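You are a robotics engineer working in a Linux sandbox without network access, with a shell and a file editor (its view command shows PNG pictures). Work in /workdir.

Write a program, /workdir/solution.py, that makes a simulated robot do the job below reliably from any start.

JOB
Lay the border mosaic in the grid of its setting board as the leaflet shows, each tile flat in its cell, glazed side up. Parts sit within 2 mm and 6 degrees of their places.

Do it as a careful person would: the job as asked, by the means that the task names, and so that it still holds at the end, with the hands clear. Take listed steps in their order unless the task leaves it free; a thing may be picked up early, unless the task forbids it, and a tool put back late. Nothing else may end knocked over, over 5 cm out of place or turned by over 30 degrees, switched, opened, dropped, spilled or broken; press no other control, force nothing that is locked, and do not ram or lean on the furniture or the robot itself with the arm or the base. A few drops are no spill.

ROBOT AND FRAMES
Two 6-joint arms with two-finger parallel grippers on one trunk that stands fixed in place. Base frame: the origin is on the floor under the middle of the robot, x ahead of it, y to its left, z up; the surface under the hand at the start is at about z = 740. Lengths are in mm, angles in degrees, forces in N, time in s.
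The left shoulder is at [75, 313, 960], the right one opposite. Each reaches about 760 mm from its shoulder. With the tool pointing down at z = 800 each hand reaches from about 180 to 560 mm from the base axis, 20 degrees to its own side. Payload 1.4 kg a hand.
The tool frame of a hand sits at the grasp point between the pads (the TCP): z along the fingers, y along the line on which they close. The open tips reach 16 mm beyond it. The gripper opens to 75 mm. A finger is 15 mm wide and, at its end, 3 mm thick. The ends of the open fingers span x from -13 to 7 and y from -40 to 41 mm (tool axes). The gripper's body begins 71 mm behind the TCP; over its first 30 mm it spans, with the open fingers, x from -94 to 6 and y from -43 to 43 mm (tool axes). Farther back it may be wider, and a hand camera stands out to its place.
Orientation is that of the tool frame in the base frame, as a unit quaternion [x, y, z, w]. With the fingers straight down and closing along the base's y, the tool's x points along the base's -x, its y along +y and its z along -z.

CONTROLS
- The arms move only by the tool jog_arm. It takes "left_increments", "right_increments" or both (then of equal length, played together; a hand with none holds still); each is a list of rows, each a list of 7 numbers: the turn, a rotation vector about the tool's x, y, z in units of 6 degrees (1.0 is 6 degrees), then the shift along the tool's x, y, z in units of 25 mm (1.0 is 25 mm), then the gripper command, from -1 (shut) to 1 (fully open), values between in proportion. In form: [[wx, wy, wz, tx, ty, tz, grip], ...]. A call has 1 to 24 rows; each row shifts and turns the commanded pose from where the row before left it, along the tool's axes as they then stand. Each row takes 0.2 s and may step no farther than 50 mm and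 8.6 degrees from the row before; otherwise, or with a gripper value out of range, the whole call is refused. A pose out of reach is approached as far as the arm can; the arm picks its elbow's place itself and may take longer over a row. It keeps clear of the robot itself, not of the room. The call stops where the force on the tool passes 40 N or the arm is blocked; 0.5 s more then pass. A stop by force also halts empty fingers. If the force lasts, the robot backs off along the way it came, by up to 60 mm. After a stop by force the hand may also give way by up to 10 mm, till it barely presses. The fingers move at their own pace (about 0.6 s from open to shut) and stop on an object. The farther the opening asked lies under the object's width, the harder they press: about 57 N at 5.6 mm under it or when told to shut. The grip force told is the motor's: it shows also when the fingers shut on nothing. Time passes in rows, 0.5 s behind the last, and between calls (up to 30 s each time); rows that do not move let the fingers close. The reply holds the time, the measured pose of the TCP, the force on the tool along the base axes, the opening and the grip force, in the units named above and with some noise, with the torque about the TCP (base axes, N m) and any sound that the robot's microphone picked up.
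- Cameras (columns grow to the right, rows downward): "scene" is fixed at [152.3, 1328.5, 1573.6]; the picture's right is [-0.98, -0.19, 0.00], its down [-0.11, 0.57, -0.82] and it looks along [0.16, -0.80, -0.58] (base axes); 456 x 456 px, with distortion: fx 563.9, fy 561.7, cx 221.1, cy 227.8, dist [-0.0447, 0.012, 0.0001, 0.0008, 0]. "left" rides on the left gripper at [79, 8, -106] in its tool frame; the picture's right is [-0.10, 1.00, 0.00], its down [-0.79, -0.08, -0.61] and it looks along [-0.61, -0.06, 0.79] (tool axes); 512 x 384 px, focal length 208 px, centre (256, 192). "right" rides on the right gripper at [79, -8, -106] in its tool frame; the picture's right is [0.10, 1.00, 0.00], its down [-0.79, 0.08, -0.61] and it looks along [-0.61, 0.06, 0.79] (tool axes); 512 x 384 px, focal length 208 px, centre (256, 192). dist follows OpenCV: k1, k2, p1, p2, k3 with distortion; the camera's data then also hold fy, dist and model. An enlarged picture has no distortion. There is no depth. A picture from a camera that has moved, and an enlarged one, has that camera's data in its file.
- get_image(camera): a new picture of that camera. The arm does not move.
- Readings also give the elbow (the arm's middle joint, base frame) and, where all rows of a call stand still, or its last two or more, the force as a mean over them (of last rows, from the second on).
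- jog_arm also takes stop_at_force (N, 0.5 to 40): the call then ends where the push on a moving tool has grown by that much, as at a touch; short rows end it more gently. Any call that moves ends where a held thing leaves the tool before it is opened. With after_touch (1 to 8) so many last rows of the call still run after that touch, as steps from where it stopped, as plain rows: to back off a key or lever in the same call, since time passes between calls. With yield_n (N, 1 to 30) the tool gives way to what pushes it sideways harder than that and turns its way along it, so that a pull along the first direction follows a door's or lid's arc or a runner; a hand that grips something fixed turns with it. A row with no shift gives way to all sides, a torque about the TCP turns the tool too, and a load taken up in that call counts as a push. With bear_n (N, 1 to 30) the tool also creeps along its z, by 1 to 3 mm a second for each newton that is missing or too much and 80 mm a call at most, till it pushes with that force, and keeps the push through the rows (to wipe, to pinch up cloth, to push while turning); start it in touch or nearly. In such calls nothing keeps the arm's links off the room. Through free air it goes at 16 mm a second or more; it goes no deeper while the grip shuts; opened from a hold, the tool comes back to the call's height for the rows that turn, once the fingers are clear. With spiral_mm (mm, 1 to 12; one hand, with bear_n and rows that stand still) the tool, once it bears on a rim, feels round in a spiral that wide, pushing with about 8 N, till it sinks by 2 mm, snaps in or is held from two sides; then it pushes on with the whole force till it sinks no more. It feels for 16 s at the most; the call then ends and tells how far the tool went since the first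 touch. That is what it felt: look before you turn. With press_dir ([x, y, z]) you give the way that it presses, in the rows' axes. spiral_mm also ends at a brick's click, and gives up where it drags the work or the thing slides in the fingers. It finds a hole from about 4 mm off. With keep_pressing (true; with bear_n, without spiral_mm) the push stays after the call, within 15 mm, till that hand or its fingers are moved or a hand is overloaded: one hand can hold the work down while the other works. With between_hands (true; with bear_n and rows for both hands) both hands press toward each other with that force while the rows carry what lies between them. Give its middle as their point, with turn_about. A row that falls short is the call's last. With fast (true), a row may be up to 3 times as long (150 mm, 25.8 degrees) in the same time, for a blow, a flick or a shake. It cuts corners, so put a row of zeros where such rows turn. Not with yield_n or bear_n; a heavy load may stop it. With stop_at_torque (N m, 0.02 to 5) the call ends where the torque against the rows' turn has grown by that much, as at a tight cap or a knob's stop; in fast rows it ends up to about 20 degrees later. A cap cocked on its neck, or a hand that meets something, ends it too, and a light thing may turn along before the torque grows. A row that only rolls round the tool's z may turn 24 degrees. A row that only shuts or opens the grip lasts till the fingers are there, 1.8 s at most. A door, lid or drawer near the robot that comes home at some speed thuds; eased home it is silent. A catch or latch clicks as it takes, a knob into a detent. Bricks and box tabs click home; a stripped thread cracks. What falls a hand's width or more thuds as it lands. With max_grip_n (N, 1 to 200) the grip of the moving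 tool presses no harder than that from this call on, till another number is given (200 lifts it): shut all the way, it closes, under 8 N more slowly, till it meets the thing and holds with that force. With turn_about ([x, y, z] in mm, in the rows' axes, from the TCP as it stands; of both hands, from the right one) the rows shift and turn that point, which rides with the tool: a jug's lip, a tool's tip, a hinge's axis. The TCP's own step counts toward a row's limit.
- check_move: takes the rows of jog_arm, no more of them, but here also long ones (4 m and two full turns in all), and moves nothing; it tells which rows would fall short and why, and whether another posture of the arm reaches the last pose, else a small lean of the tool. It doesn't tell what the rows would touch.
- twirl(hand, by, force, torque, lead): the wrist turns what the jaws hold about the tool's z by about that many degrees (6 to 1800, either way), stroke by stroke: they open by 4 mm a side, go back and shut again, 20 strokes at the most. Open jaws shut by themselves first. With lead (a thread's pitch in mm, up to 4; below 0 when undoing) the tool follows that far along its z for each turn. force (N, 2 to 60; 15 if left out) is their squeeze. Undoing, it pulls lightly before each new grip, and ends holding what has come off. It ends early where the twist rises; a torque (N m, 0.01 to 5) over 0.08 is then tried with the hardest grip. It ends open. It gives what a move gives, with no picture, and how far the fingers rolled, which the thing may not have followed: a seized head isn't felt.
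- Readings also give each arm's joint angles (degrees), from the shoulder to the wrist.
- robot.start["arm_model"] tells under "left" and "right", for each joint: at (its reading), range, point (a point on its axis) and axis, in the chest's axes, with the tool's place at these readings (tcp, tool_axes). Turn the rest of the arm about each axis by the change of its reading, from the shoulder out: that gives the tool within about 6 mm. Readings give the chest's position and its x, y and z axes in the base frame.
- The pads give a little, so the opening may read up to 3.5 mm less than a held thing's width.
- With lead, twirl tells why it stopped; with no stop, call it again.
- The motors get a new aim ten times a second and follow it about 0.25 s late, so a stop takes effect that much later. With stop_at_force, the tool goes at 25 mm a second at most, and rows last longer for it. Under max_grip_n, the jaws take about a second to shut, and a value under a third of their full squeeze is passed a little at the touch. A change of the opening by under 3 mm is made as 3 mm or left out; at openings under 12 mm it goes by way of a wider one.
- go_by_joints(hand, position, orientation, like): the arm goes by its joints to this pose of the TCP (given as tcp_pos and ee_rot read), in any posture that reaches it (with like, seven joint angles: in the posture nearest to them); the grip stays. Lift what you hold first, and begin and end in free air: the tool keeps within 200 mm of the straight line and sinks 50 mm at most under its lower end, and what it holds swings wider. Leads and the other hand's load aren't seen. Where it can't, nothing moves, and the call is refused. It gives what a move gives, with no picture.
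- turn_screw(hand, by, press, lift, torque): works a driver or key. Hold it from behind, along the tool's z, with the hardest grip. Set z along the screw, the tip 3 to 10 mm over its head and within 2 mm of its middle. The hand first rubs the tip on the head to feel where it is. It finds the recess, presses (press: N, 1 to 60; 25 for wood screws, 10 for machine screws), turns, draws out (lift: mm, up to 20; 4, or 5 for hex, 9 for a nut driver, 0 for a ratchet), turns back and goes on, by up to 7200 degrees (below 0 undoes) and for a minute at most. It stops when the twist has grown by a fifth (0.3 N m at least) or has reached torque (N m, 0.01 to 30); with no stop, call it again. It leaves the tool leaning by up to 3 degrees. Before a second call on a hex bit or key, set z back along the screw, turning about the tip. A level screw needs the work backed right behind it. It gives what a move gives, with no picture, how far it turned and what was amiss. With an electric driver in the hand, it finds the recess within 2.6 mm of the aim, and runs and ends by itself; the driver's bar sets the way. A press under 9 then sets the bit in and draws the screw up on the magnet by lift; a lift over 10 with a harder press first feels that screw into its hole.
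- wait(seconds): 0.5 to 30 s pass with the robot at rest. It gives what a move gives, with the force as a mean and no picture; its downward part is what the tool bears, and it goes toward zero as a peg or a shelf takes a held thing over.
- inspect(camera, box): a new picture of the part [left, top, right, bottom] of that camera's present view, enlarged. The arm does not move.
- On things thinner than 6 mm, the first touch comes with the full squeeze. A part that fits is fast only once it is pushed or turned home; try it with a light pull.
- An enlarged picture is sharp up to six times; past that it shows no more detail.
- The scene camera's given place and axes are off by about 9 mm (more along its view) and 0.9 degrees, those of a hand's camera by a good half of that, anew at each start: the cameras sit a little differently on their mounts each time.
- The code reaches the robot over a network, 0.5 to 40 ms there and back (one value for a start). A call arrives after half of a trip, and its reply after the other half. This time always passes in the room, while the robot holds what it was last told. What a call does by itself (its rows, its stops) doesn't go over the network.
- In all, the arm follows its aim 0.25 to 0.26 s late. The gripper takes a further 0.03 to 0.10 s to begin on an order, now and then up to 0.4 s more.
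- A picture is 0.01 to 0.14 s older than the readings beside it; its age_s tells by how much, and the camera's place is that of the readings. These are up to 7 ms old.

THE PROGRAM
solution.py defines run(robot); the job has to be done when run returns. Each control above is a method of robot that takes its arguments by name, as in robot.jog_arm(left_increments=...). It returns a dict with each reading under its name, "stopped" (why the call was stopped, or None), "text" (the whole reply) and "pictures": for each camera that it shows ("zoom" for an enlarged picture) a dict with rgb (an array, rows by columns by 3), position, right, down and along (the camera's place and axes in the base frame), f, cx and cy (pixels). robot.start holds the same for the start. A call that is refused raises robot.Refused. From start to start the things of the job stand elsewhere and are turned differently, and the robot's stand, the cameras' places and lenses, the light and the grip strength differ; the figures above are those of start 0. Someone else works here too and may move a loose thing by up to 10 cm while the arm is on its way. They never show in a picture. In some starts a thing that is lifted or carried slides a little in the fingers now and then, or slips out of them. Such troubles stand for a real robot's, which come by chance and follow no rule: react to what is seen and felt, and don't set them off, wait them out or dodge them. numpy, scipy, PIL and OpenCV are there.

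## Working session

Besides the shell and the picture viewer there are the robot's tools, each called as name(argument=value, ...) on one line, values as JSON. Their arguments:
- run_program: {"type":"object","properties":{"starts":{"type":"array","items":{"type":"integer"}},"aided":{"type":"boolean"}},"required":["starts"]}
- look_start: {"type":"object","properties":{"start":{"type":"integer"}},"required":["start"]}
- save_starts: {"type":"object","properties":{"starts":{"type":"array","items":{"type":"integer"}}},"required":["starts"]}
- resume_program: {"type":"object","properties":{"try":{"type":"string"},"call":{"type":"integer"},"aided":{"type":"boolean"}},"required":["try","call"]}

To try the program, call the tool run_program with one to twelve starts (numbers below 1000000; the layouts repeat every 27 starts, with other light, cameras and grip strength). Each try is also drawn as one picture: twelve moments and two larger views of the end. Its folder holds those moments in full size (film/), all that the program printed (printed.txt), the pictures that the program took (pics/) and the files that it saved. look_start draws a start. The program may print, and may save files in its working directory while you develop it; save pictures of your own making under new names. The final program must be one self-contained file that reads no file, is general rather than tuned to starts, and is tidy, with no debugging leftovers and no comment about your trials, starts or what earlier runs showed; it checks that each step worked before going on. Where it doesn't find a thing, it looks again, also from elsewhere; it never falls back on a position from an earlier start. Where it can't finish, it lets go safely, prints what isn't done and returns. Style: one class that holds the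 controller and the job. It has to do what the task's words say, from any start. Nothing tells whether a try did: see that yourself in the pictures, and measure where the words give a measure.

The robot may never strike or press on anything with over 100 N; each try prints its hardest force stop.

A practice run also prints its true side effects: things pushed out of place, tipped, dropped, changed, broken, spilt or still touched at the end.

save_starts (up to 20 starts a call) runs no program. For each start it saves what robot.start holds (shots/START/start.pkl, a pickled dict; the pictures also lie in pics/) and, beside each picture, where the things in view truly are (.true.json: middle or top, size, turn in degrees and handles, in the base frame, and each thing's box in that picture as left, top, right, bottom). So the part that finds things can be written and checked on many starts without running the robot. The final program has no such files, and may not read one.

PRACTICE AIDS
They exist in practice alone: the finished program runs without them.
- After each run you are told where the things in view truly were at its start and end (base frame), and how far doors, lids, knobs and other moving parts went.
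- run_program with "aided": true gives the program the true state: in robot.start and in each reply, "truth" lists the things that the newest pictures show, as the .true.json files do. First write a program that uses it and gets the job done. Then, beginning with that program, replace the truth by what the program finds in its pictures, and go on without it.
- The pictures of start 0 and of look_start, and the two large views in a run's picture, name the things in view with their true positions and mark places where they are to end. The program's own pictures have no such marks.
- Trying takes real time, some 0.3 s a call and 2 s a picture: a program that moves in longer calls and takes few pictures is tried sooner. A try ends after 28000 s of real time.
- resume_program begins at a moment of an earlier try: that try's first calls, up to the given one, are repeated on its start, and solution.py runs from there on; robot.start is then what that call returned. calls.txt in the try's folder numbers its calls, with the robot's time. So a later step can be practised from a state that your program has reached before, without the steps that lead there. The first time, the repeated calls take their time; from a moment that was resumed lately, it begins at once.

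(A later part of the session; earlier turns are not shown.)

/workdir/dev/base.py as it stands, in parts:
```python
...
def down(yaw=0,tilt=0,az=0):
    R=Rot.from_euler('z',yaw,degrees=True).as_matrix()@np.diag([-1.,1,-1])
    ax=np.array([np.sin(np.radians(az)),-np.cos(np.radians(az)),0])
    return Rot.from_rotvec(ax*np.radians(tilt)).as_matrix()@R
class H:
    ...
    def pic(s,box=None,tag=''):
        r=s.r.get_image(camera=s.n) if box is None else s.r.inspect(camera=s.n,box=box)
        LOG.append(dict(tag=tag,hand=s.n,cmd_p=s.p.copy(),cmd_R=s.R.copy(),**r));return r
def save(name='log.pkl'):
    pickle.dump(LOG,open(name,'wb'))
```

```bash
cd /workdir; python3 -c "
from PIL import Image
import glob
fs=['007_left','009_left','011_left','012_zoom']
W=Image.new('RGB',(1024*2,768*2))
for i,f in enumerate(fs):
    im=Image.open(f'runs/004_start0/pics/{f}.png').resize((1024,768),Image.LANCZOS)
    W.paste(im,((i%2)*1024,(i//2)*768))
W.save('pics/z.png')
"; cat runs/004_start0/pics/011_left.json runs/004_start0/pics/012_zoom.json
```

```text
{"position": [340.6, 236.5, 937.6], "right": [0.0923, 0.9957, 0.0023], "down": [0.727, -0.069, 0.6831], "along": [0.6803, -0.0614, -0.7304], "f": 207.8, "cx": 256.0, "cy": 192.0, "age_s": 0.085}{"position": [340.5, 236.5, 937.6], "right": [0.0924, 0.9957, 0.0023], "down": [0.7271, -0.069, 0.683], "along": [0.6803, -0.0614, -0.7304], "f": 415.5, "cx": 256.0, "cy": 384.0, "age_s": 0.095}
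```

View /workdir/pics/z.png

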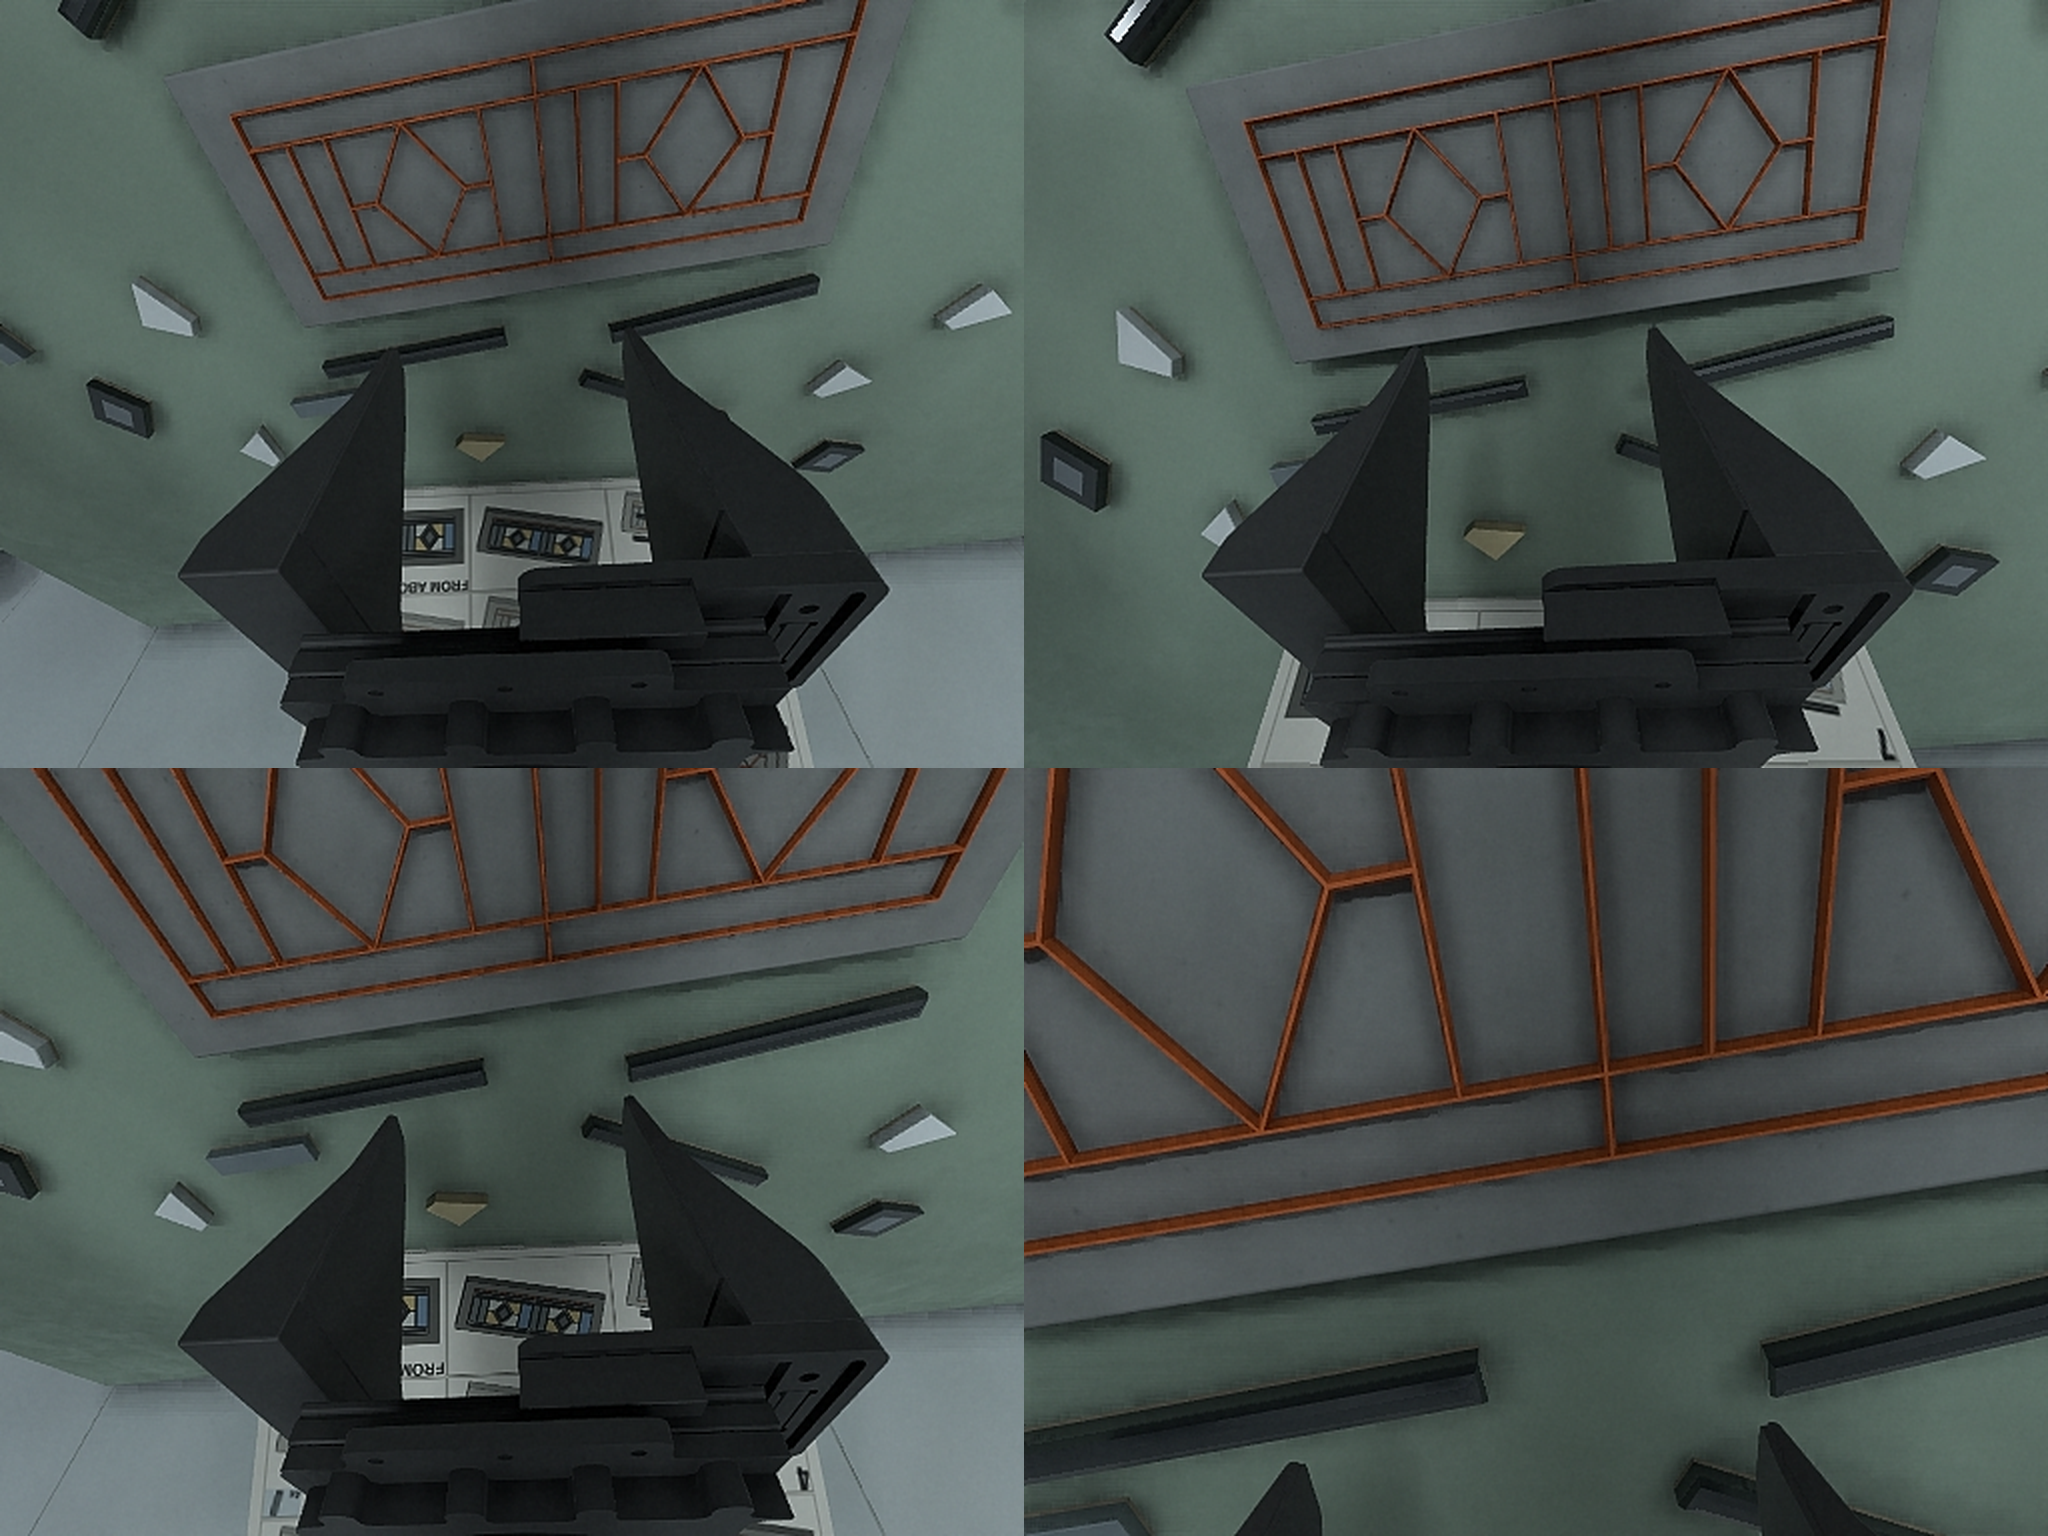

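```bash
cd /workdir; cat > dev/kin.py <<'E'
import numpy as np
from scipy.spatial.transform import Rotation as Rot
IDX=[0,1,3,4,5,6]
def rod(a,t):
    K=np.array([[0,-a[2],a[1]],[a[2],0,-a[0]],[-a[1],a[0],0]])
    return np.eye(3)+np.sin(t)*K+(1-np.cos(t))*K@K
class Kin:
    def __init__(s,start,n):
        m=start['arm_model'][n];c=np.array([0,0,960.])
        s.q0=np.array(m['at'])[IDX];s.lim=np.array(m['range'])[IDX]
        s.pt=np.array(m['point'])[IDX]+c;s.ax=np.array(m['axis'])[IDX];s.ax/=np.linalg.norm(s.ax,axis=1)[:,None]
        s.p0=np.array(m['tcp'])+c;s.R0=Rot.from_matrix(np.array(m['tool_axes']).T).as_matrix()
    def fk(s,q,jac=False):
        R=np.eye(3);t=np.zeros(3);A=[];P=[]
        for a,p,d in zip(s.ax,s.pt,np.radians(q-s.q0)):
            A.append(R@a);P.append(R@p+t)
            r=rod(a,d);t=t+R@(p-r@p);R=R@r
        p=R@s.p0+t;R=R@s.R0
        if not jac: return p,R
        A=np.array(A);P=np.array(P)
        return p,R,np.vstack([np.cross(A,p-P).T,A.T]),A,P
    def ik(s,p,R,q=None):
        if q is None:
            d=p[:2]-s.pt[0][:2];az=np.degrees(np.arctan2(d[1],d[0]))
            yaw=np.degrees(np.arctan2(-R[0,1],R[1,1]));sg=s.ax[0][2]
            q=np.array([az*sg,30,90,55,90,((yaw-az+180)%360-180)*s.ax[5][2]])
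        q=np.array(q,float)
        for i in range(60):
            pp,RR,J,_,_=s.fk(q,True)
            e=np.r_[p-pp,200*Rot.from_matrix(R@RR.T).as_rotvec()];J[3:]*=200
            if np.linalg.norm(e)<.01: return q
            d=np.degrees(np.linalg.solve(J.T@J+25*np.eye(6),J.T@e));q+=d*min(1,20/np.abs(d).max())
        return None
    def ok(s,q,m=3): return q is not None and np.all(q>s.lim[:,0]+m) and np.all(q<s.lim[:,1]-m)
E
cat > /tmp/t.py <<'E'
import sys;sys.path.insert(0,'dev')
from kin import *;from base import down
import pickle
st=pickle.load(open('shots/0/start.pkl','rb'));K=Kin(st,'left')
for r in pickle.load(open('runs/004_start0/log.pkl','rb'))[:14]:
    if 'left_tcp_pos' in r:
        q=np.array(r['left_joint angles'])[IDX];p,R=K.fk(q);print((p-r['left_tcp_pos']).round(1),np.degrees(Rot.from_matrix(R@Rot.from_quat(r['left_ee_rot']).as_matrix().T).as_rotvec()).round(2))
np.set_printoptions(precision=1,suppress=True,linewidth=200)
for z in [755,850,950]:
  for yaw in [0,90,110]:
    for tilt in [0,20,40,55]:
        ok=[]
        for r in range(100,800,10):
            q=K.ik(np.array([60+r,300,z]),down(yaw,tilt))
            if K.ok(q): ok.append(r)
        print(z,yaw,tilt,ok[:1],ok[-1:])
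print(K.ik(np.array([380,200,780]),down(90)),K.ik(np.array([380,200,780]),down(-90)))
K=Kin(st,'right')
print(K.ik(np.array([380,-200,780]),down(90)),K.ik(np.array([380,-200,780]),down(-90)))
E
python3 /tmp/t.py
```

```text
[-0.2 -0.1 -0. ] [-0.1   0.05 -0.03]
[-0.2 -0.1 -0. ] [-0.1   0.05 -0.03]
[ 0.3 -0.1  0.2] [ 0.01 -0.08 -0.09]
[ 0.1 -0.2  0.1] [-0.09 -0.06 -0.09]
[ 0.1 -0.2  0.1] [-0.09 -0.06 -0.09]
[-0.1 -0.  -0.2] [0.1  0.14 0.02]
[-0.2  0.1  0.3] [ 0.   -0.05  0.11]
[ 0.4 -0.4  0.6] [-0.12 -0.12 -0.01]
[-0.  -0.1  0.1] [-0.12 -0.   -0.01]
[-0.4 -0.3 -0. ] [-0.09  0.09 -0.03]
755 0 0 [100] [490]
755 0 20 [160] [570]
755 0 40 [240] [650]
755 0 55 [290] [700]
755 90 0 [110] [530]
755 90 20 [190] [610]
755 90 40 [270] [680]
755 90 55 [340] [720]
755 110 0 [120] [540]
755 110 20 [210] [630]
755 110 40 [280] [690]
755 110 55 [360] [730]
850 0 0 [100] [470]
850 0 20 [100] [560]
850 0 40 [120] [640]
850 0 55 [270] [700]
850 90 0 [100] [510]
850 90 20 [100] [600]
850 90 40 [230] [680]
850 90 55 [310] [730]
850 110 0 [100] [530]
850 110 20 [100] [610]
850 110 40 [260] [690]
850 110 55 [320] [730]
950 0 0 [100] [400]
950 0 20 [100] [520]
950 0 40 [100] [610]
950 0 55 [140] [680]
950 90 0 [100] [440]
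950 90 20 [100] [560]
950 90 40 [120] [650]
950 90 55 [140] [710]
950 110 0 [100] [460]
950 110 20 [100] [580]
950 110 40 [130] [670]
950 110 55 [150] [720]
[  9.9  27.6 119.7  32.7  90.   99.9] [ 24.2  31.8 112.5  35.7  90.  -65.8]
[ 24.2  31.8 112.5  35.7  90.  -65.8] [  9.9  27.5 119.8  32.7  90.   99.9]
```

```bash
cd /workdir; cat >> dev/base.py <<'E'
def px(r,P,name=None):
    c=r['pictures'][name or list(r['pictures'])[0]];d=np.array(P)-c['position']
    return np.array([c['cx']+c['f']*(d@c['right'])/(d@c['along']),c['cy']+c['f']*(d@c['down'])/(d@c['along'])])
def box(c,z):
    w,h=256/z,192/z;x=min(max(c[0],w),512-w);y=min(max(c[1],h),384-h)
    return [x-w,y-h,x+w,y+h]
E
cat dev/kin.py dev/base.py > solution.py; cat >> solution.py <<'E'
def run(robot):
    L=H(robot,'left');K=Kin(robot.start,'left')
    def go(p,R,**k):
        q=K.ik(np.array(p,float),R)
        if not K.ok(q): print('skip',p,q);return False
        L.go(p,R,**k);return True
    go([380,300,900],down());
    go([400,280,805],down(),tag='ribs');L.pic()
    for c in [(256,40),(256,110),(330,90),(180,90)]: L.pic(box(c,6))
    L.pic(box((256,100),2))
    for g in [0,-.5,-1]:
        L.go(L.p,g=g,hold=4);L.pic();L.pic(box((256,190),4))
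    L.go(L.p,g=1,hold=3)
    go([400,280,830],down())
    for yaw in [45,90]:
        go([380,260,820],down(yaw));L.pic();L.pic(box((256,130),2))
    go([380,260,850],down(0))
    for t in [(308,497),(335,662),(426,580),(507,548),(467,144),(402,-4)]:
        yaw=np.degrees(np.arctan2(t[1]-300,t[0]-60));u=np.array([np.cos(np.radians(yaw)),np.sin(np.radians(yaw)),0])
        go(np.array([*t,850])-10*u,down(yaw,8,yaw))
        go(np.array([*t,785])-5*u,down(yaw,8,yaw),tag='tile');r=L.pic()
        L.pic(box(px(r,[*t,745]),3.5))
        go(np.array([*t,850])-10*u,down(yaw,8,yaw))
    go([450,250,900],down(0,10));r=L.pic()
    L.pic(box((256,270),3))
    save()
E
```

```text
(no output)
```

run_program(starts=[0], aided=true)

```text
start 0: the program ran to its end; ended at 41 s after 59 calls; force stops 0; side effects: none; picture: runs/005_start0/film.png
truly, at the start (base frame, mm): wide bar tile middle [304.0, -132.0, 745.0], turned 87.0 degrees; lozenge tile middle [479.0, -101.0, 745.0], turned -88.0 degrees; narrow bar tile middle [426.0, 580.0, 745.0], turned -11.0 degrees; narrow bar tile middle [502.0, 66.0, 745.0], turned -178.0 degrees; corner tile middle [402.0, -4.0, 745.0], turned 153.0 degrees; corner tile middle [542.0, -12.0, 745.0], turned 125.0 degrees; corner tile middle [308.0, 497.0, 745.0], turned -77.0 degrees; corner tile middle [427.0, 662.0, 745.0], turned -29.0 degrees; pencil tile middle [235.0, 115.0, 747.0], turned 118.0 degrees; pencil tile middle [467.0, 144.0, 747.0], turned -88.0 degrees; wide bar tile middle [335.0, 662.0, 745.0], turned -96.0 degrees; lozenge tile middle [657.0, 494.0, 745.0], turned -165.0 degrees; narrow bar tile middle [233.0, -39.0, 745.0], turned -52.0 degrees; narrow bar tile middle [390.0, -138.0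, 745.0], turned 100.0 degrees; corner tile middle [507.0, 548.0, 745.0], turned 48.0 degrees; corner tile middle [559.0, 473.0, 745.0], turned 52.0 degrees
truly, at the end (base frame, mm): wide bar tile middle [304.0, -132.0, 745.0], turned 87.0 degrees; lozenge tile middle [479.0, -101.0, 745.0], turned -88.0 degrees; narrow bar tile middle [426.0, 580.0, 745.0], turned -11.0 degrees; narrow bar tile middle [502.0, 66.0, 745.0], turned -178.0 degrees; corner tile middle [402.0, -4.0, 745.0], turned 153.0 degrees; corner tile middle [542.0, -12.0, 745.0], turned 125.0 degrees; corner tile middle [308.0, 497.0, 745.0], turned -77.0 degrees; corner tile middle [427.0, 662.0, 745.0], turned -29.0 degrees; pencil tile middle [235.0, 115.0, 747.0], turned 118.0 degrees; pencil tile middle [470.0, 78.0, 747.0], turned -88.0 degrees; wide bar tile middle [335.0, 662.0, 745.0], turned -96.0 degrees; lozenge tile middle [657.0, 494.0, 745.0], turned -165.0 degrees; narrow bar tile middle [233.0, -39.0, 745.0], turned -52.0 degrees; narrow bar tile middle [390.0, -138.0, 745.0], turned 100.0 degrees; corner tile middle [507.0, 548.0, 745.0], turned 48.0 degrees; corner tile middle [559.0, 473.0, 745.0], turned 52.0 degrees
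5.6, 0.0, 69.5, 57.0, 90.0, -0.4] None [] 1.47
tile l t 23.9 cmd [332. 658. 785.] err [-0.5  2.   1.7] [-0.03  0.05  0.05] F [0.9, 0.0, 1.5] w 74.6 0.1 q [-53.0, 51.6, 0.0, 73.8, 46.6, 90.0, -0.1] None [] 0.95
 l t 24.9 cmd [329. 654. 850.] err [-0.9 -1.2 -1. ] [-0.18  0.1   0.04] F [-1.3, 0.3, -2.4] w 74.6 0.1 q [-52.8, 45.3, 0.0, 70.5, 56.5, 90.0, 0.1] None [] 0.88
 l t 26.0 cmd [418.1 573.9 850. ] err [ 0.4 -2.2  1.4] [-0.15 -0.04 -0.01] F [-1.9, -1.2, -1.0] w 74.6 0.1 q [-37.2, 46.6, 0.0, 67.5, 57.8, 89.9, 0.2] None [] 1.59
tile l t 26.9 cmd [422. 577. 785.] err [ 2.4 -3.   0.3] [-0.12 -0.15 -0.02] F [-1.1, -1.6, 1.3] w 74.6 0.0 q [-37.0, 52.9, 0.0, 71.8, 47.4, 89.9, 0.3] None [] 0.87
 l t 27.9 cmd [418.1 573.9 850. ] err [ 1.6 -2.8 -2.7] [-0.34  0.14  0.09] F [-3.8, -2.4, -0.9] w 74.6 0.2 q [-37.1, 47.3, 0.0, 67.4, 57.6, 89.8, 0.4] None [] 0.87
 l t 29.1 cmd [498.3 543.1 850. ] err [-2.2 -0.8 -2.3] [-0.78  0.92  0.2 ] F [0.5, 0.2, 1.5] w 74.6 0.0 q [-29.1, 67.5, 0.0, 29.3, 76.4, 89.8, 0.2] None [] 1.08
tile l t 30.0 cmd [502.6 545.6 785. ] err [ 0.7 -1.   3.7] [-0.13 -0.2   0.09] F [-7.3, -4.5, 0.6] w 74.6 0.1 q [-28.9, 68.2, 0.0, 41.4, 62.3, 89.9, 0.2] None [] 0.91
 l t 31.0 cmd [498.3 543.1 850. ] err [ 1.4 -1.1  4.8] [-0.13 -0.21  0.12] F [6.5, 3.8, 0.8] w 74.6 0.0 q [-28.9, 65.8, 0.0, 31.0, 75.0, 89.9, 0.3] None [] 1.04
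 l t 33.5 cmd [457.7 147.6 850. ] err [ 1.4 -3.   3.5] [-0.34 -0.33  0.16] F [-6.0, 2.7, 0.0] w 74.6 0.1 q [21.2, 40.7, 0.0, 77.4, 53.4, 89.8, 0.4] None [] 2.54
tile l t 34.4 cmd [462.3 145.8 785. ] err [-2.  -2.6  3.2] [-0.44 -0.2   0.27] F [0.9, -0.7, 0.2] w 74.6 0.1 q [21.2, 46.5, 0.0, 83.0, 42.2, 89.8, 0.5] None [] 1.14
 l t 35.4 cmd [457.7 147.6 850. ] err [-1.3 -1.1  0.4] [-0.42 -0.09  0.26] F [2.2, -1.0, -1.7] w 74.6 0.1 q [21.0, 40.4, 0.0, 78.7, 52.8, 89.8, 0.4] None [] 1.11
 l t 36.8 cmd [394.5   2.6 850. ] err [ 8.6 12.5  2.2] [-0.17  0.02  2.25] F [4.5, -3.6, -0.2] w 74.6 0.0 q [39.6, 45.5, 0.0, 69.5, 56.9, 89.9, 0.2] None [] 2.22
tile l t 37.8 cmd [ 3.983e+02 -7.000e-01  7.850e+02] err [ 7.  14.2  1.9] [-0.36 -0.15  2.24] F [0.3, 0.9, 1.1] w 74.6 0.0 q [39.6, 50.7, 0.0, 75.5, 45.5, 89.9, 0.2] None [] 1.11
 l t 38.7 cmd [394.5   2.6 850. ] err [ 5.9 15.3  0.1] [-0.13  0.13  2.24] F [-2.9, 2.5, -1.2] w 74.6 0.0 q [39.6, 44.7, 0.0, 71.3, 56.0, 89.8, 0.1] None [] 1.14
 l t 40.7 cmd [450. 250. 900.] err [-4.4 13.2 -0.5] [-0.05  0.24  1.84] F [1.7, -1.9, -1.8] w 74.6 0.0 q [5.2, 27.6, 0.0, 87.6, 55.0, 91.2, 7.0] None [] 1.87
```

```bash
cd /workdir; cat > dev/sheet.py <<'E'
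import sys,glob
from PIL import Image,ImageDraw
def sheet(fs,out,cols=4,scale=1,gain=1.5):
    w,h=int(512*scale),int(384*scale)
    W=Image.new('RGB',(w*cols,h*((len(fs)+cols-1)//cols)))
    for i,f in enumerate(fs):
        im=Image.open(f).convert('RGB').resize((w,h),Image.LANCZOS).point(lambda v:min(255,int(255*(v/255)**(1/gain))))
        ImageDraw.Draw(im).text((3,3),f.split('/')[-1],fill=(255,255,0))
        W.paste(im,((i%cols)*w,(i//cols)*h))
    W.save(out)
if __name__=='__main__':
    run,a,b=sys.argv[1],int(sys.argv[2]),int(sys.argv[3])
    run=glob.glob(f'runs/{run}*')[0]
    fs=[f for f in sorted(glob.glob(run+'/pics/*.png'),key=lambda f:int(f.split('/')[-1].split('_')[0])) if a<=int(f.split('/')[-1].split('_')[0])<=b]
    sheet(fs,'pics/z.png',int(sys.argv[4]) if len(sys.argv)>4 else 4,float(sys.argv[5]) if len(sys.argv)>5 else 1)
E
python3 dev/sheet.py 005 1 25 4; python3 -c "
import pickle
for r in pickle.load(open('runs/005_start0/log.pkl','rb')):
    if 'left_tcp_pos' in r:
        t=[l for l in r['text'].split('\n') if not l.startswith(('left_','right_','chest','time'))]
        if len(t)>1 or 34<r['time_s']<38: print(r['time_s'],t)
"; cp pics/z.png pics/z1.png;  python3 dev/sheet.py 005 26 70 4
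```

```text
34.4 ["left joints allow a turn about the tool's z of: [120.0, -120.0]"]
35.4 ["left joints allow a turn about the tool's z of: [120.0, -120.0]"]
36.8 ['left hand out of reach, approached as far as the arm can: row 4 (row 4: the arm would meet the other arm; short by 17.0 mm and 2.0 degrees)', "left joints allow a turn about the tool's z of: [0.0, -120.0]"]
37.8 ["left joints allow a turn about the tool's z of: [0.0, -120.0]"]
```

View /workdir/pics/z1.png

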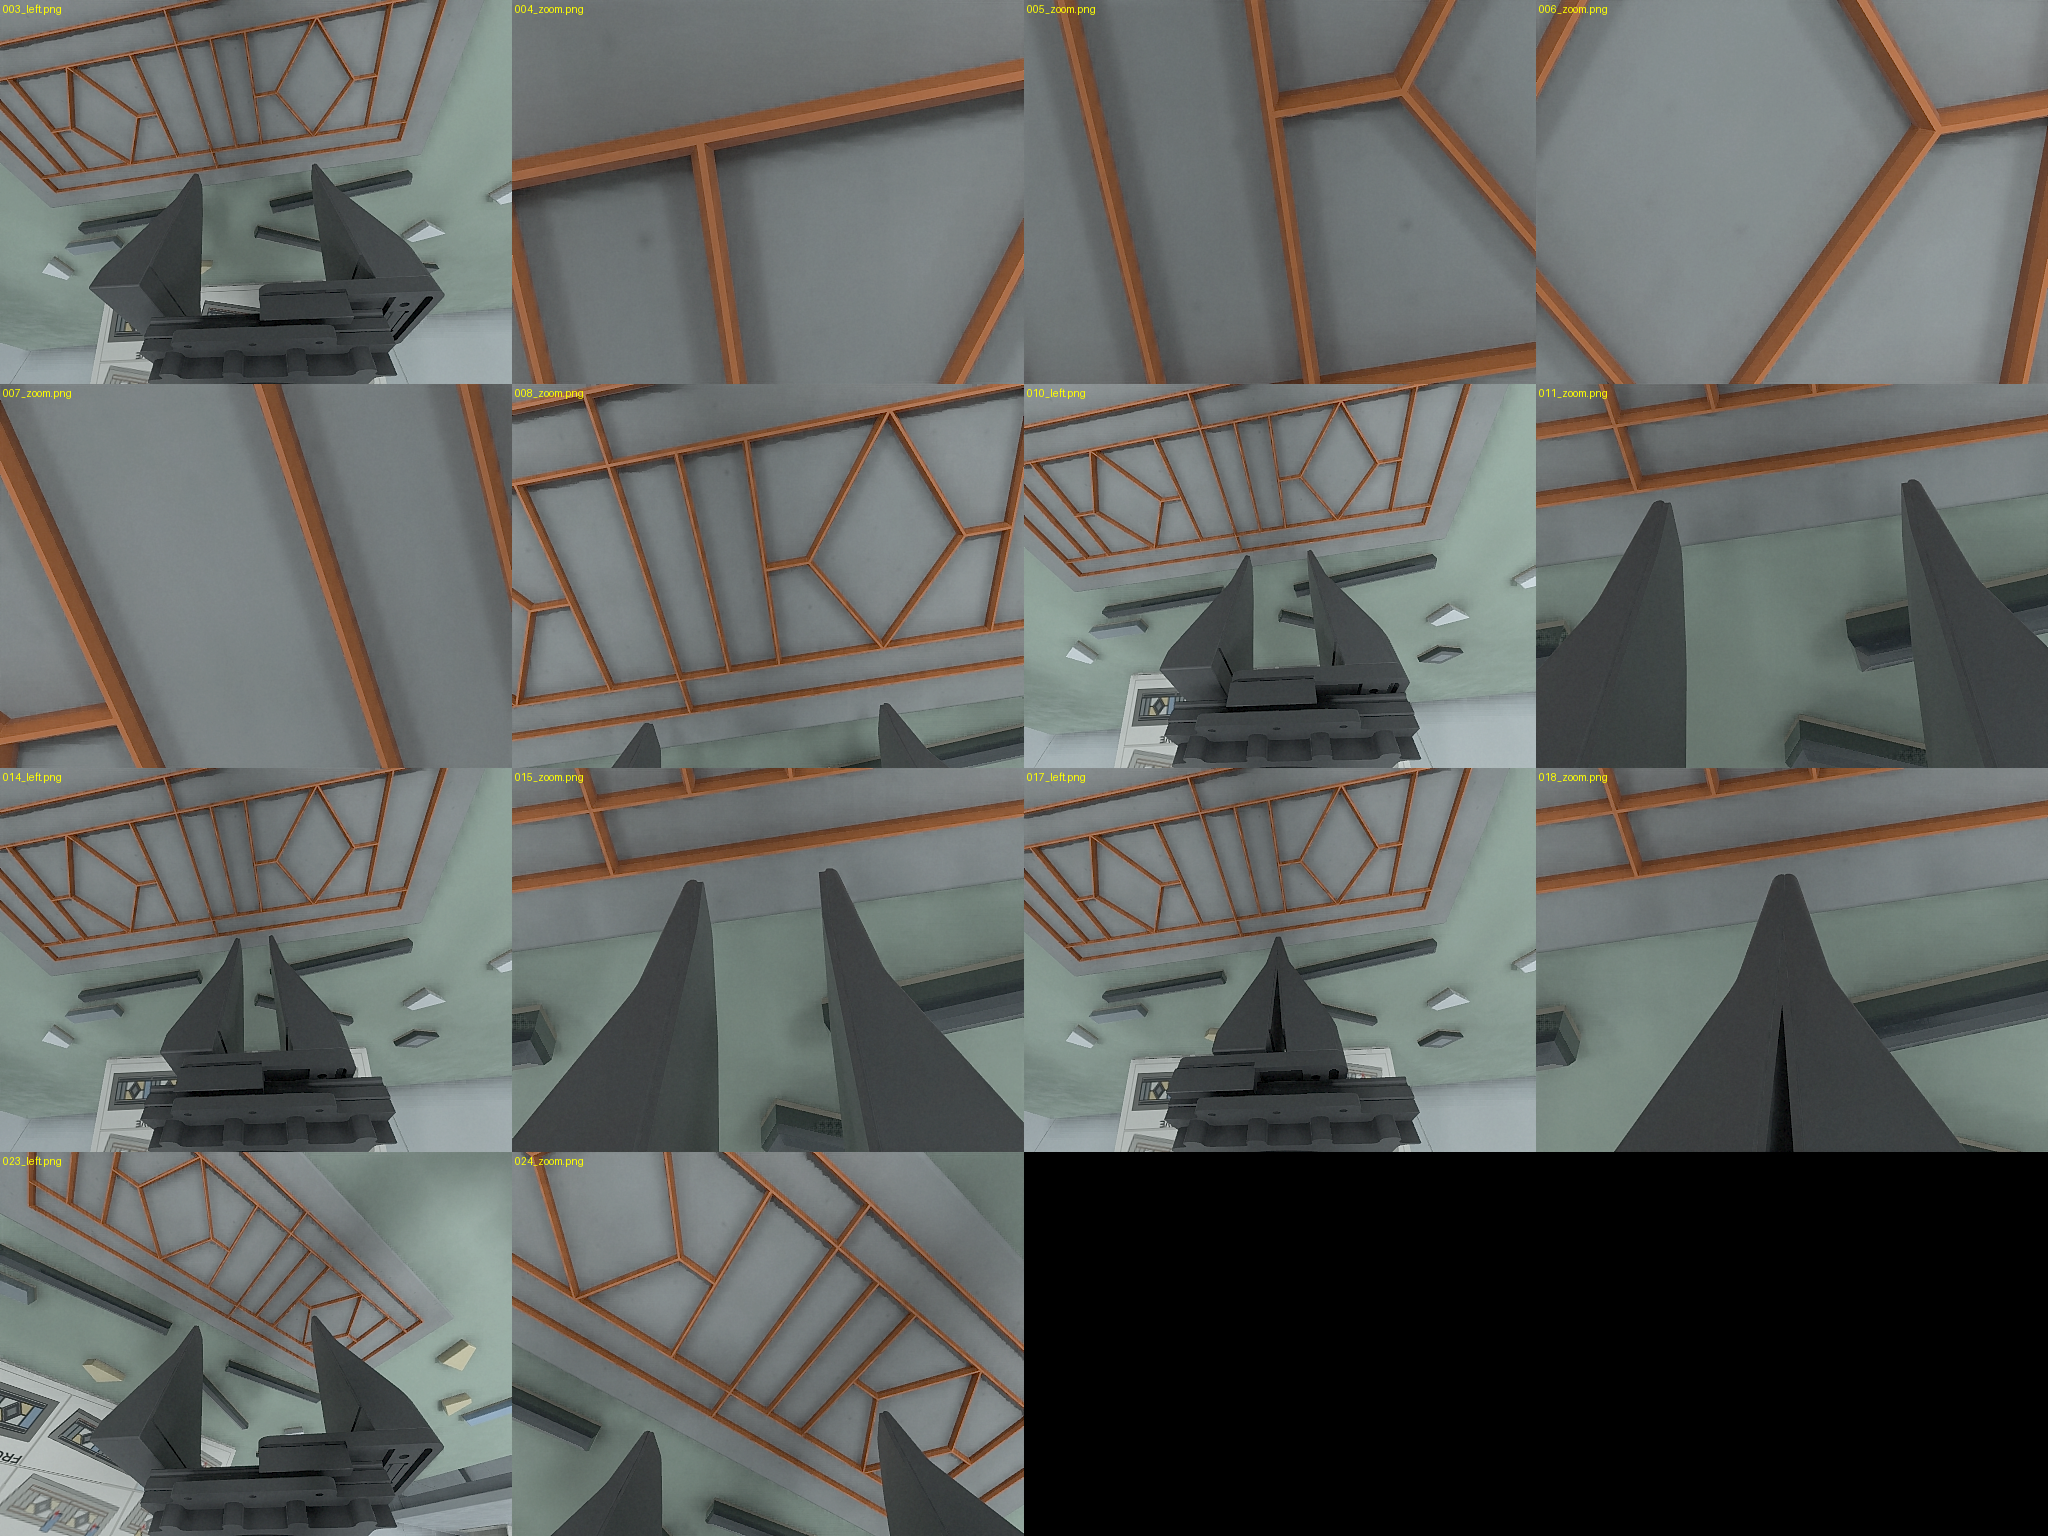

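View /workdir/pics/z.png

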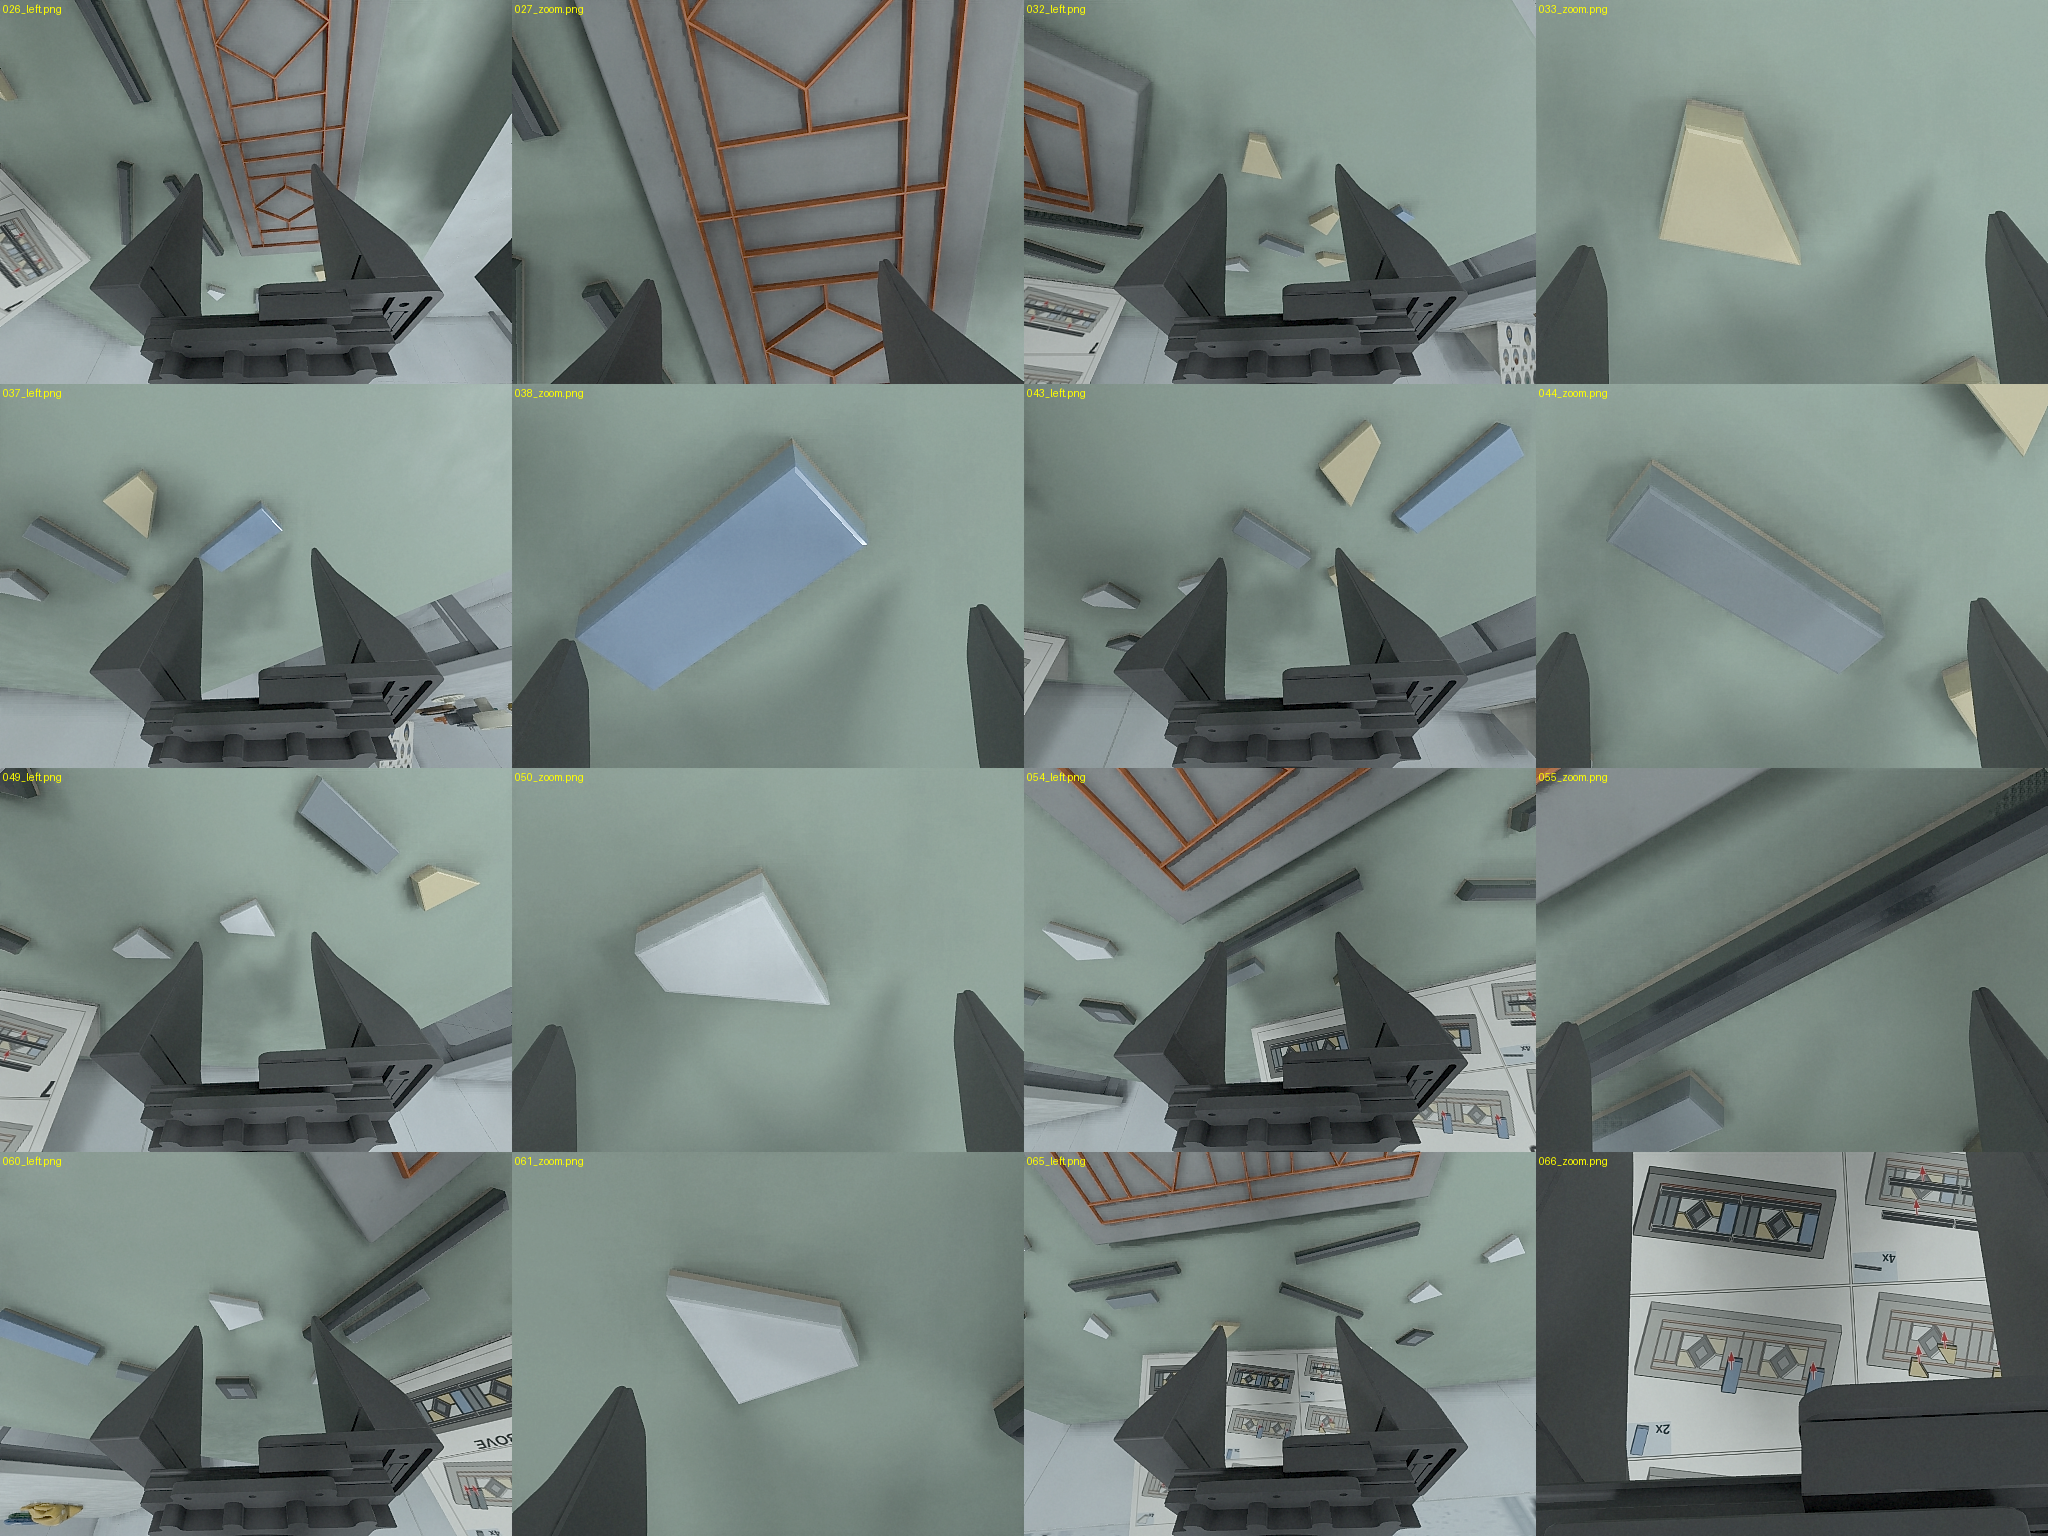

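```bash
cd /workdir; cat > dev/boardfit0.py <<'E'
import numpy as np,cv2,pickle,sys
from scipy.spatial.transform import Rotation as Rot
from scipy.optimize import least_squares
from scipy.ndimage import map_coordinates
np.set_printoptions(precision=2,suppress=True,linewidth=200)
def ribs(G):
    M,w1,w2,w3,a,b,c,lc=G[:8]
    S=[]
    for m in (0,1):
        u=-M+M*m
        S+= [((u+w,-b),(u+w,b)) for w in (w1,w2,w3)]
        l=u+lc
        S+=[((u+w1,0),(l-a,0)),((l+a,0),(u+w2,0))]+[((l+s*a,0),(l,t*b)) for s in(-1,1) for t in (-1,1)]
    S+=[((u,-c),(u,c)) for u in(-M,0,M)]+[((-M,v),(M,v)) for v in(-c,-b,b,c)]
    return np.array(S,float)
G0=np.array([141,27,103,122,24,33.5,48.5,65,1.4,3.0])
def layout():
    S=ribs(G0);out=[]
    for i,(p,q) in enumerate(S):
        L=np.linalg.norm(q-p);n=max(2,int(L/3))
        for t in (np.arange(n)+.5)/n:
            x=p+t*(q-p);d=[]
            for j,(a,b) in enumerate(S):
                if j!=i:
                    tt=np.clip((x-a)@(b-a)/((b-a)@(b-a)),0,1);d.append(np.linalg.norm(a+tt*(b-a)-x))
            if min(d)>5: out.append((i,t))
    return np.array([o[0] for o in out]),np.array([o[1] for o in out])
SI,ST=layout()
def orange(rgb):
    f=rgb.astype(np.float32)
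    return f[...,0]-f[...,1]*.6-f[...,2]*.4
def proj(c,R,t,P):
    X=P@R.T+t
    return np.c_[c['cx']+c['f']*X[:,0]/X[:,2],c['cy']+c['f']*X[:,1]/X[:,2]]
def edges(G,R,t):
    S=ribs(G)[SI];d=S[:,1]-S[:,0];P=S[:,0]+d*ST[:,None];d/=np.linalg.norm(d,axis=1)[:,None]
    n=np.c_[-d[:,1],d[:,0]];C=-R.T@t;out=[]
    for s in(-1,1):
        E=P+s*n*G[8]/2;near=np.sum((C[:2]-E)*n*s,1)>0
        out.append(np.c_[E,np.where(near,0,G[9])])
    return out[0],out[1],np.c_[d,0*d[:,0]]
def measure(c,O,G,R,t,rng):
    A,B,D=edges(G,R,t);a=proj(c,R,t,A);b=proj(c,R,t,B);tg=proj(c,R,t,A+D*.1)-a;tg/=np.linalg.norm(tg,axis=1)[:,None]
    n=np.c_[-tg[:,1],tg[:,0]];w=np.sum((b-a)*n,1);n*=np.sign(w)[:,None];w=abs(w)
    res=[]
    for i in range(len(a)):
        s=np.arange(-rng,w[i]+rng,.25);pts=a[i]+s[:,None,None]*n[i]+np.arange(-2,3)[None,:,None]*tg[i]
        if pts.min()<1 or pts[...,0].max()>511 or pts[...,1].max()>383: continue
        pr=map_coordinates(O,[pts[...,1]-.5,pts[...,0]-.5],order=1).mean(1)
        k=pr.argmax()
        if pr[k]<20: continue
        base=np.median(np.r_[pr[:4],pr[-4:]]);h=base+(pr[k]-base)*.42
        l=k
        while l>0 and pr[l]>h:l-=1
        r=k
        while r<len(s)-1 and pr[r]>h:r+=1
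        if l==0 or r==len(s)-1: continue
        sl=s[l]+.25*(h-pr[l])/(pr[l+1]-pr[l]);sr=s[r]-.25*(h-pr[r])/(pr[r-1]-pr[r])
        res.append((i,*n[i],(a[i]@n[i])+sl,(a[i]@n[i])+sr))
    return np.array(res)
def resid(c,G,R,t,m,both=True):
    A,B,D=edges(G,R,t);i=m[:,0].astype(int);n=m[:,1:3]
    ra=np.sum(proj(c,R,t,A[i])*n,1)-m[:,3];rb=np.sum(proj(c,R,t,B[i])*n,1)-m[:,4]
    return (ra+rb)/2,(rb-ra)
def fit(c,G,R,t,rngs):
    O=orange(c['rgb'])
    for rng in rngs:
        m=measure(c,O,G,R,t,rng)
        f=lambda x:resid(c,G,Rot.from_rotvec(x[:3]/200).as_matrix()@R,t+x[3:],m)[0]
        x=least_squares(f,np.zeros(6),loss='cauchy',f_scale=rng/10).x
        R=Rot.from_rotvec(x[:3]/200).as_matrix()@R;t=t+x[3:]
    return R,t,m
def camT(c):
    T=np.eye(4);T[:3,:3]=Rot.from_matrix(np.array([c['right'],c['down'],c['along']]).T).as_matrix();T[:3,3]=c['position'];return T
def mk(R,t):
    T=np.eye(4);T[:3,:3]=R;T[:3,3]=np.ravel(t);return T
if __name__=='__main__':
    L=[r for r in pickle.load(open('runs/004_start0/log.pkl','rb'))+pickle.load(open('runs/005_start0/log.pkl','rb')) if r.get('pictures')]
    C=[list(r['pictures'].values())[0] for r in L]
    c=C[1]
    # u runs from the wide-bar end
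    img=np.array([[1888,-3],[1862,239],[1320,327],[1247,122]],float);img[:,0]-=1024;img/=2
    obj=np.array([[-141,-48.5,3],[-141,48.5,3],[141,48.5,3],[141,-48.5,3]],float)
    _,rv,t=cv2.solvePnP(obj,img,np.array([[c['f'],0,256],[0,c['f'],192],[0,0,1]]),None,flags=cv2.SOLVEPNP_IPPE)
    R,t,m=fit(c,G0,cv2.Rodrigues(rv)[0],t.ravel(),[6,5,4,3])
    B=camT(c)@mk(R,t);print(B)
    V=[];last=B
    for k,c in enumerate(C[:20]):
        T=np.linalg.inv(camT(c))@last;z=c['f']/207.8
        try: R,t,m=fit(c,G0,T[:3,:3],T[:3,3],[12*z,10*z,8*z,5*z,3*z,3+z] if z<1.1 else [5+z])
        except Exception as e: print(k,e);continue
        r,w=resid(c,G0,R,t,m);Bk=camT(c)@mk(R,t)
        if z<1.1: last=Bk
        print(k,round(z,1),len(m),np.median(abs(r)).round(2),np.median(w).round(2),Bk[:3,3],Rot.from_matrix(Bk[:3,:3]).as_euler('xyz',degrees=True))
        if len(m)>25 and np.median(abs(r))<1: V.append((c,R,t,m))
    def f(x):
        G=np.r_[141,x[:9]];o=[]
        for k,(c,R,t,m) in enumerate(V):
            y=x[10+6*k:16+6*k];r,w=resid(c,G,Rot.from_rotvec(y[:3]/200).as_matrix()@R,t+y[3:],m);o+=[r]
            if c['f']>400:o+=[(w+x[9])/2]
        return np.concatenate(o)
    s=least_squares(f,np.r_[G0[1:],0,np.zeros(6*len(V))],loss='cauchy',f_scale=.3)
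    print(s.x[:10],np.median(abs(s.fun)))
E
python3 dev/boardfit0.py
```

```text
[[  0.05   0.96  -0.29 348.9 ]
 [  1.    -0.07  -0.06 249.64]
 [ -0.08  -0.29  -0.95 777.53]
 [  0.     0.     0.     1.  ]]
0 1.0 245 0.21 -2.98 [348.67 259.85 776.  ] [-166.15   10.03   89.92]
1 1.0 404 0.05 -2.79 [348.78 256.89 778.21] [-176.94    0.3    94.03]
2 1.0 217 0.05 -3.91 [349.26 254.88 771.12] [-177.28    1.53   93.12]
3 2.0 154 0.04 -6.89 [349.12 254.9  770.81] [-177.55    1.63   93.1 ]
4 1.0 349 0.05 -3.93 [354.08 255.58 771.79] [-177.36    1.72   93.26]
5 6.0 17 0.06 -12.59 [353.98 255.62 771.96] [-173.84    2.98   93.34]
6 6.0 19 0.06 -7.98 [353.89 255.6  772.34] [-178.62    2.08   93.33]
7 6.0 15 0.36 -8.02 [354.64 255.73 770.12] [179.1    0.22  93.82]
8 6.0 2 0.0 -15.31 [354.06 255.57 771.79] [-177.37    1.68   93.1 ]
9 2.0 216 0.04 -7.4 [353.92 255.56 771.75] [-177.48    1.66   93.29]
10 1.0 348 0.05 -3.93 [353.99 255.72 771.9 ] [-177.32    1.72   93.26]
11 4.0 35 0.09 -13.58 [353.88 255.98 772.83] [-176.48    1.12   93.58]
12 1.0 349 0.04 -3.96 [353.98 255.85 771.88] [-177.33    1.72   93.27]
13 4.0 35 0.05 -14.24 [355.23 256.03 768.44] [-178.54    2.75   92.69]
14 1.0 351 0.05 -3.97 [353.99 255.88 771.92] [-177.35    1.72   93.28]
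15 4.0 35 0.05 -13.83 [354.23 255.93 771.53] [-177.23    0.91   93.73]
16 1.0 333 0.05 -3.4 [355.26 256.43 770.99] [-177.25    1.78   93.59]
17 2.0 244 0.07 -6.1 [355.22 256.37 770.97] [-177.38    1.74   93.58]
18 1.0 281 0.06 -3.12 [358.07 256.65 769.76] [-177.43    1.81   93.71]
19 2.0 219 0.1 -5.42 [358.05 256.62 769.71] [-177.48    1.78   93.61]
[ 37.17 113.21 140.08  24.01  33.51  48.51  75.19  -1.41  -3.07   9.26] 0.06356610246086447
```

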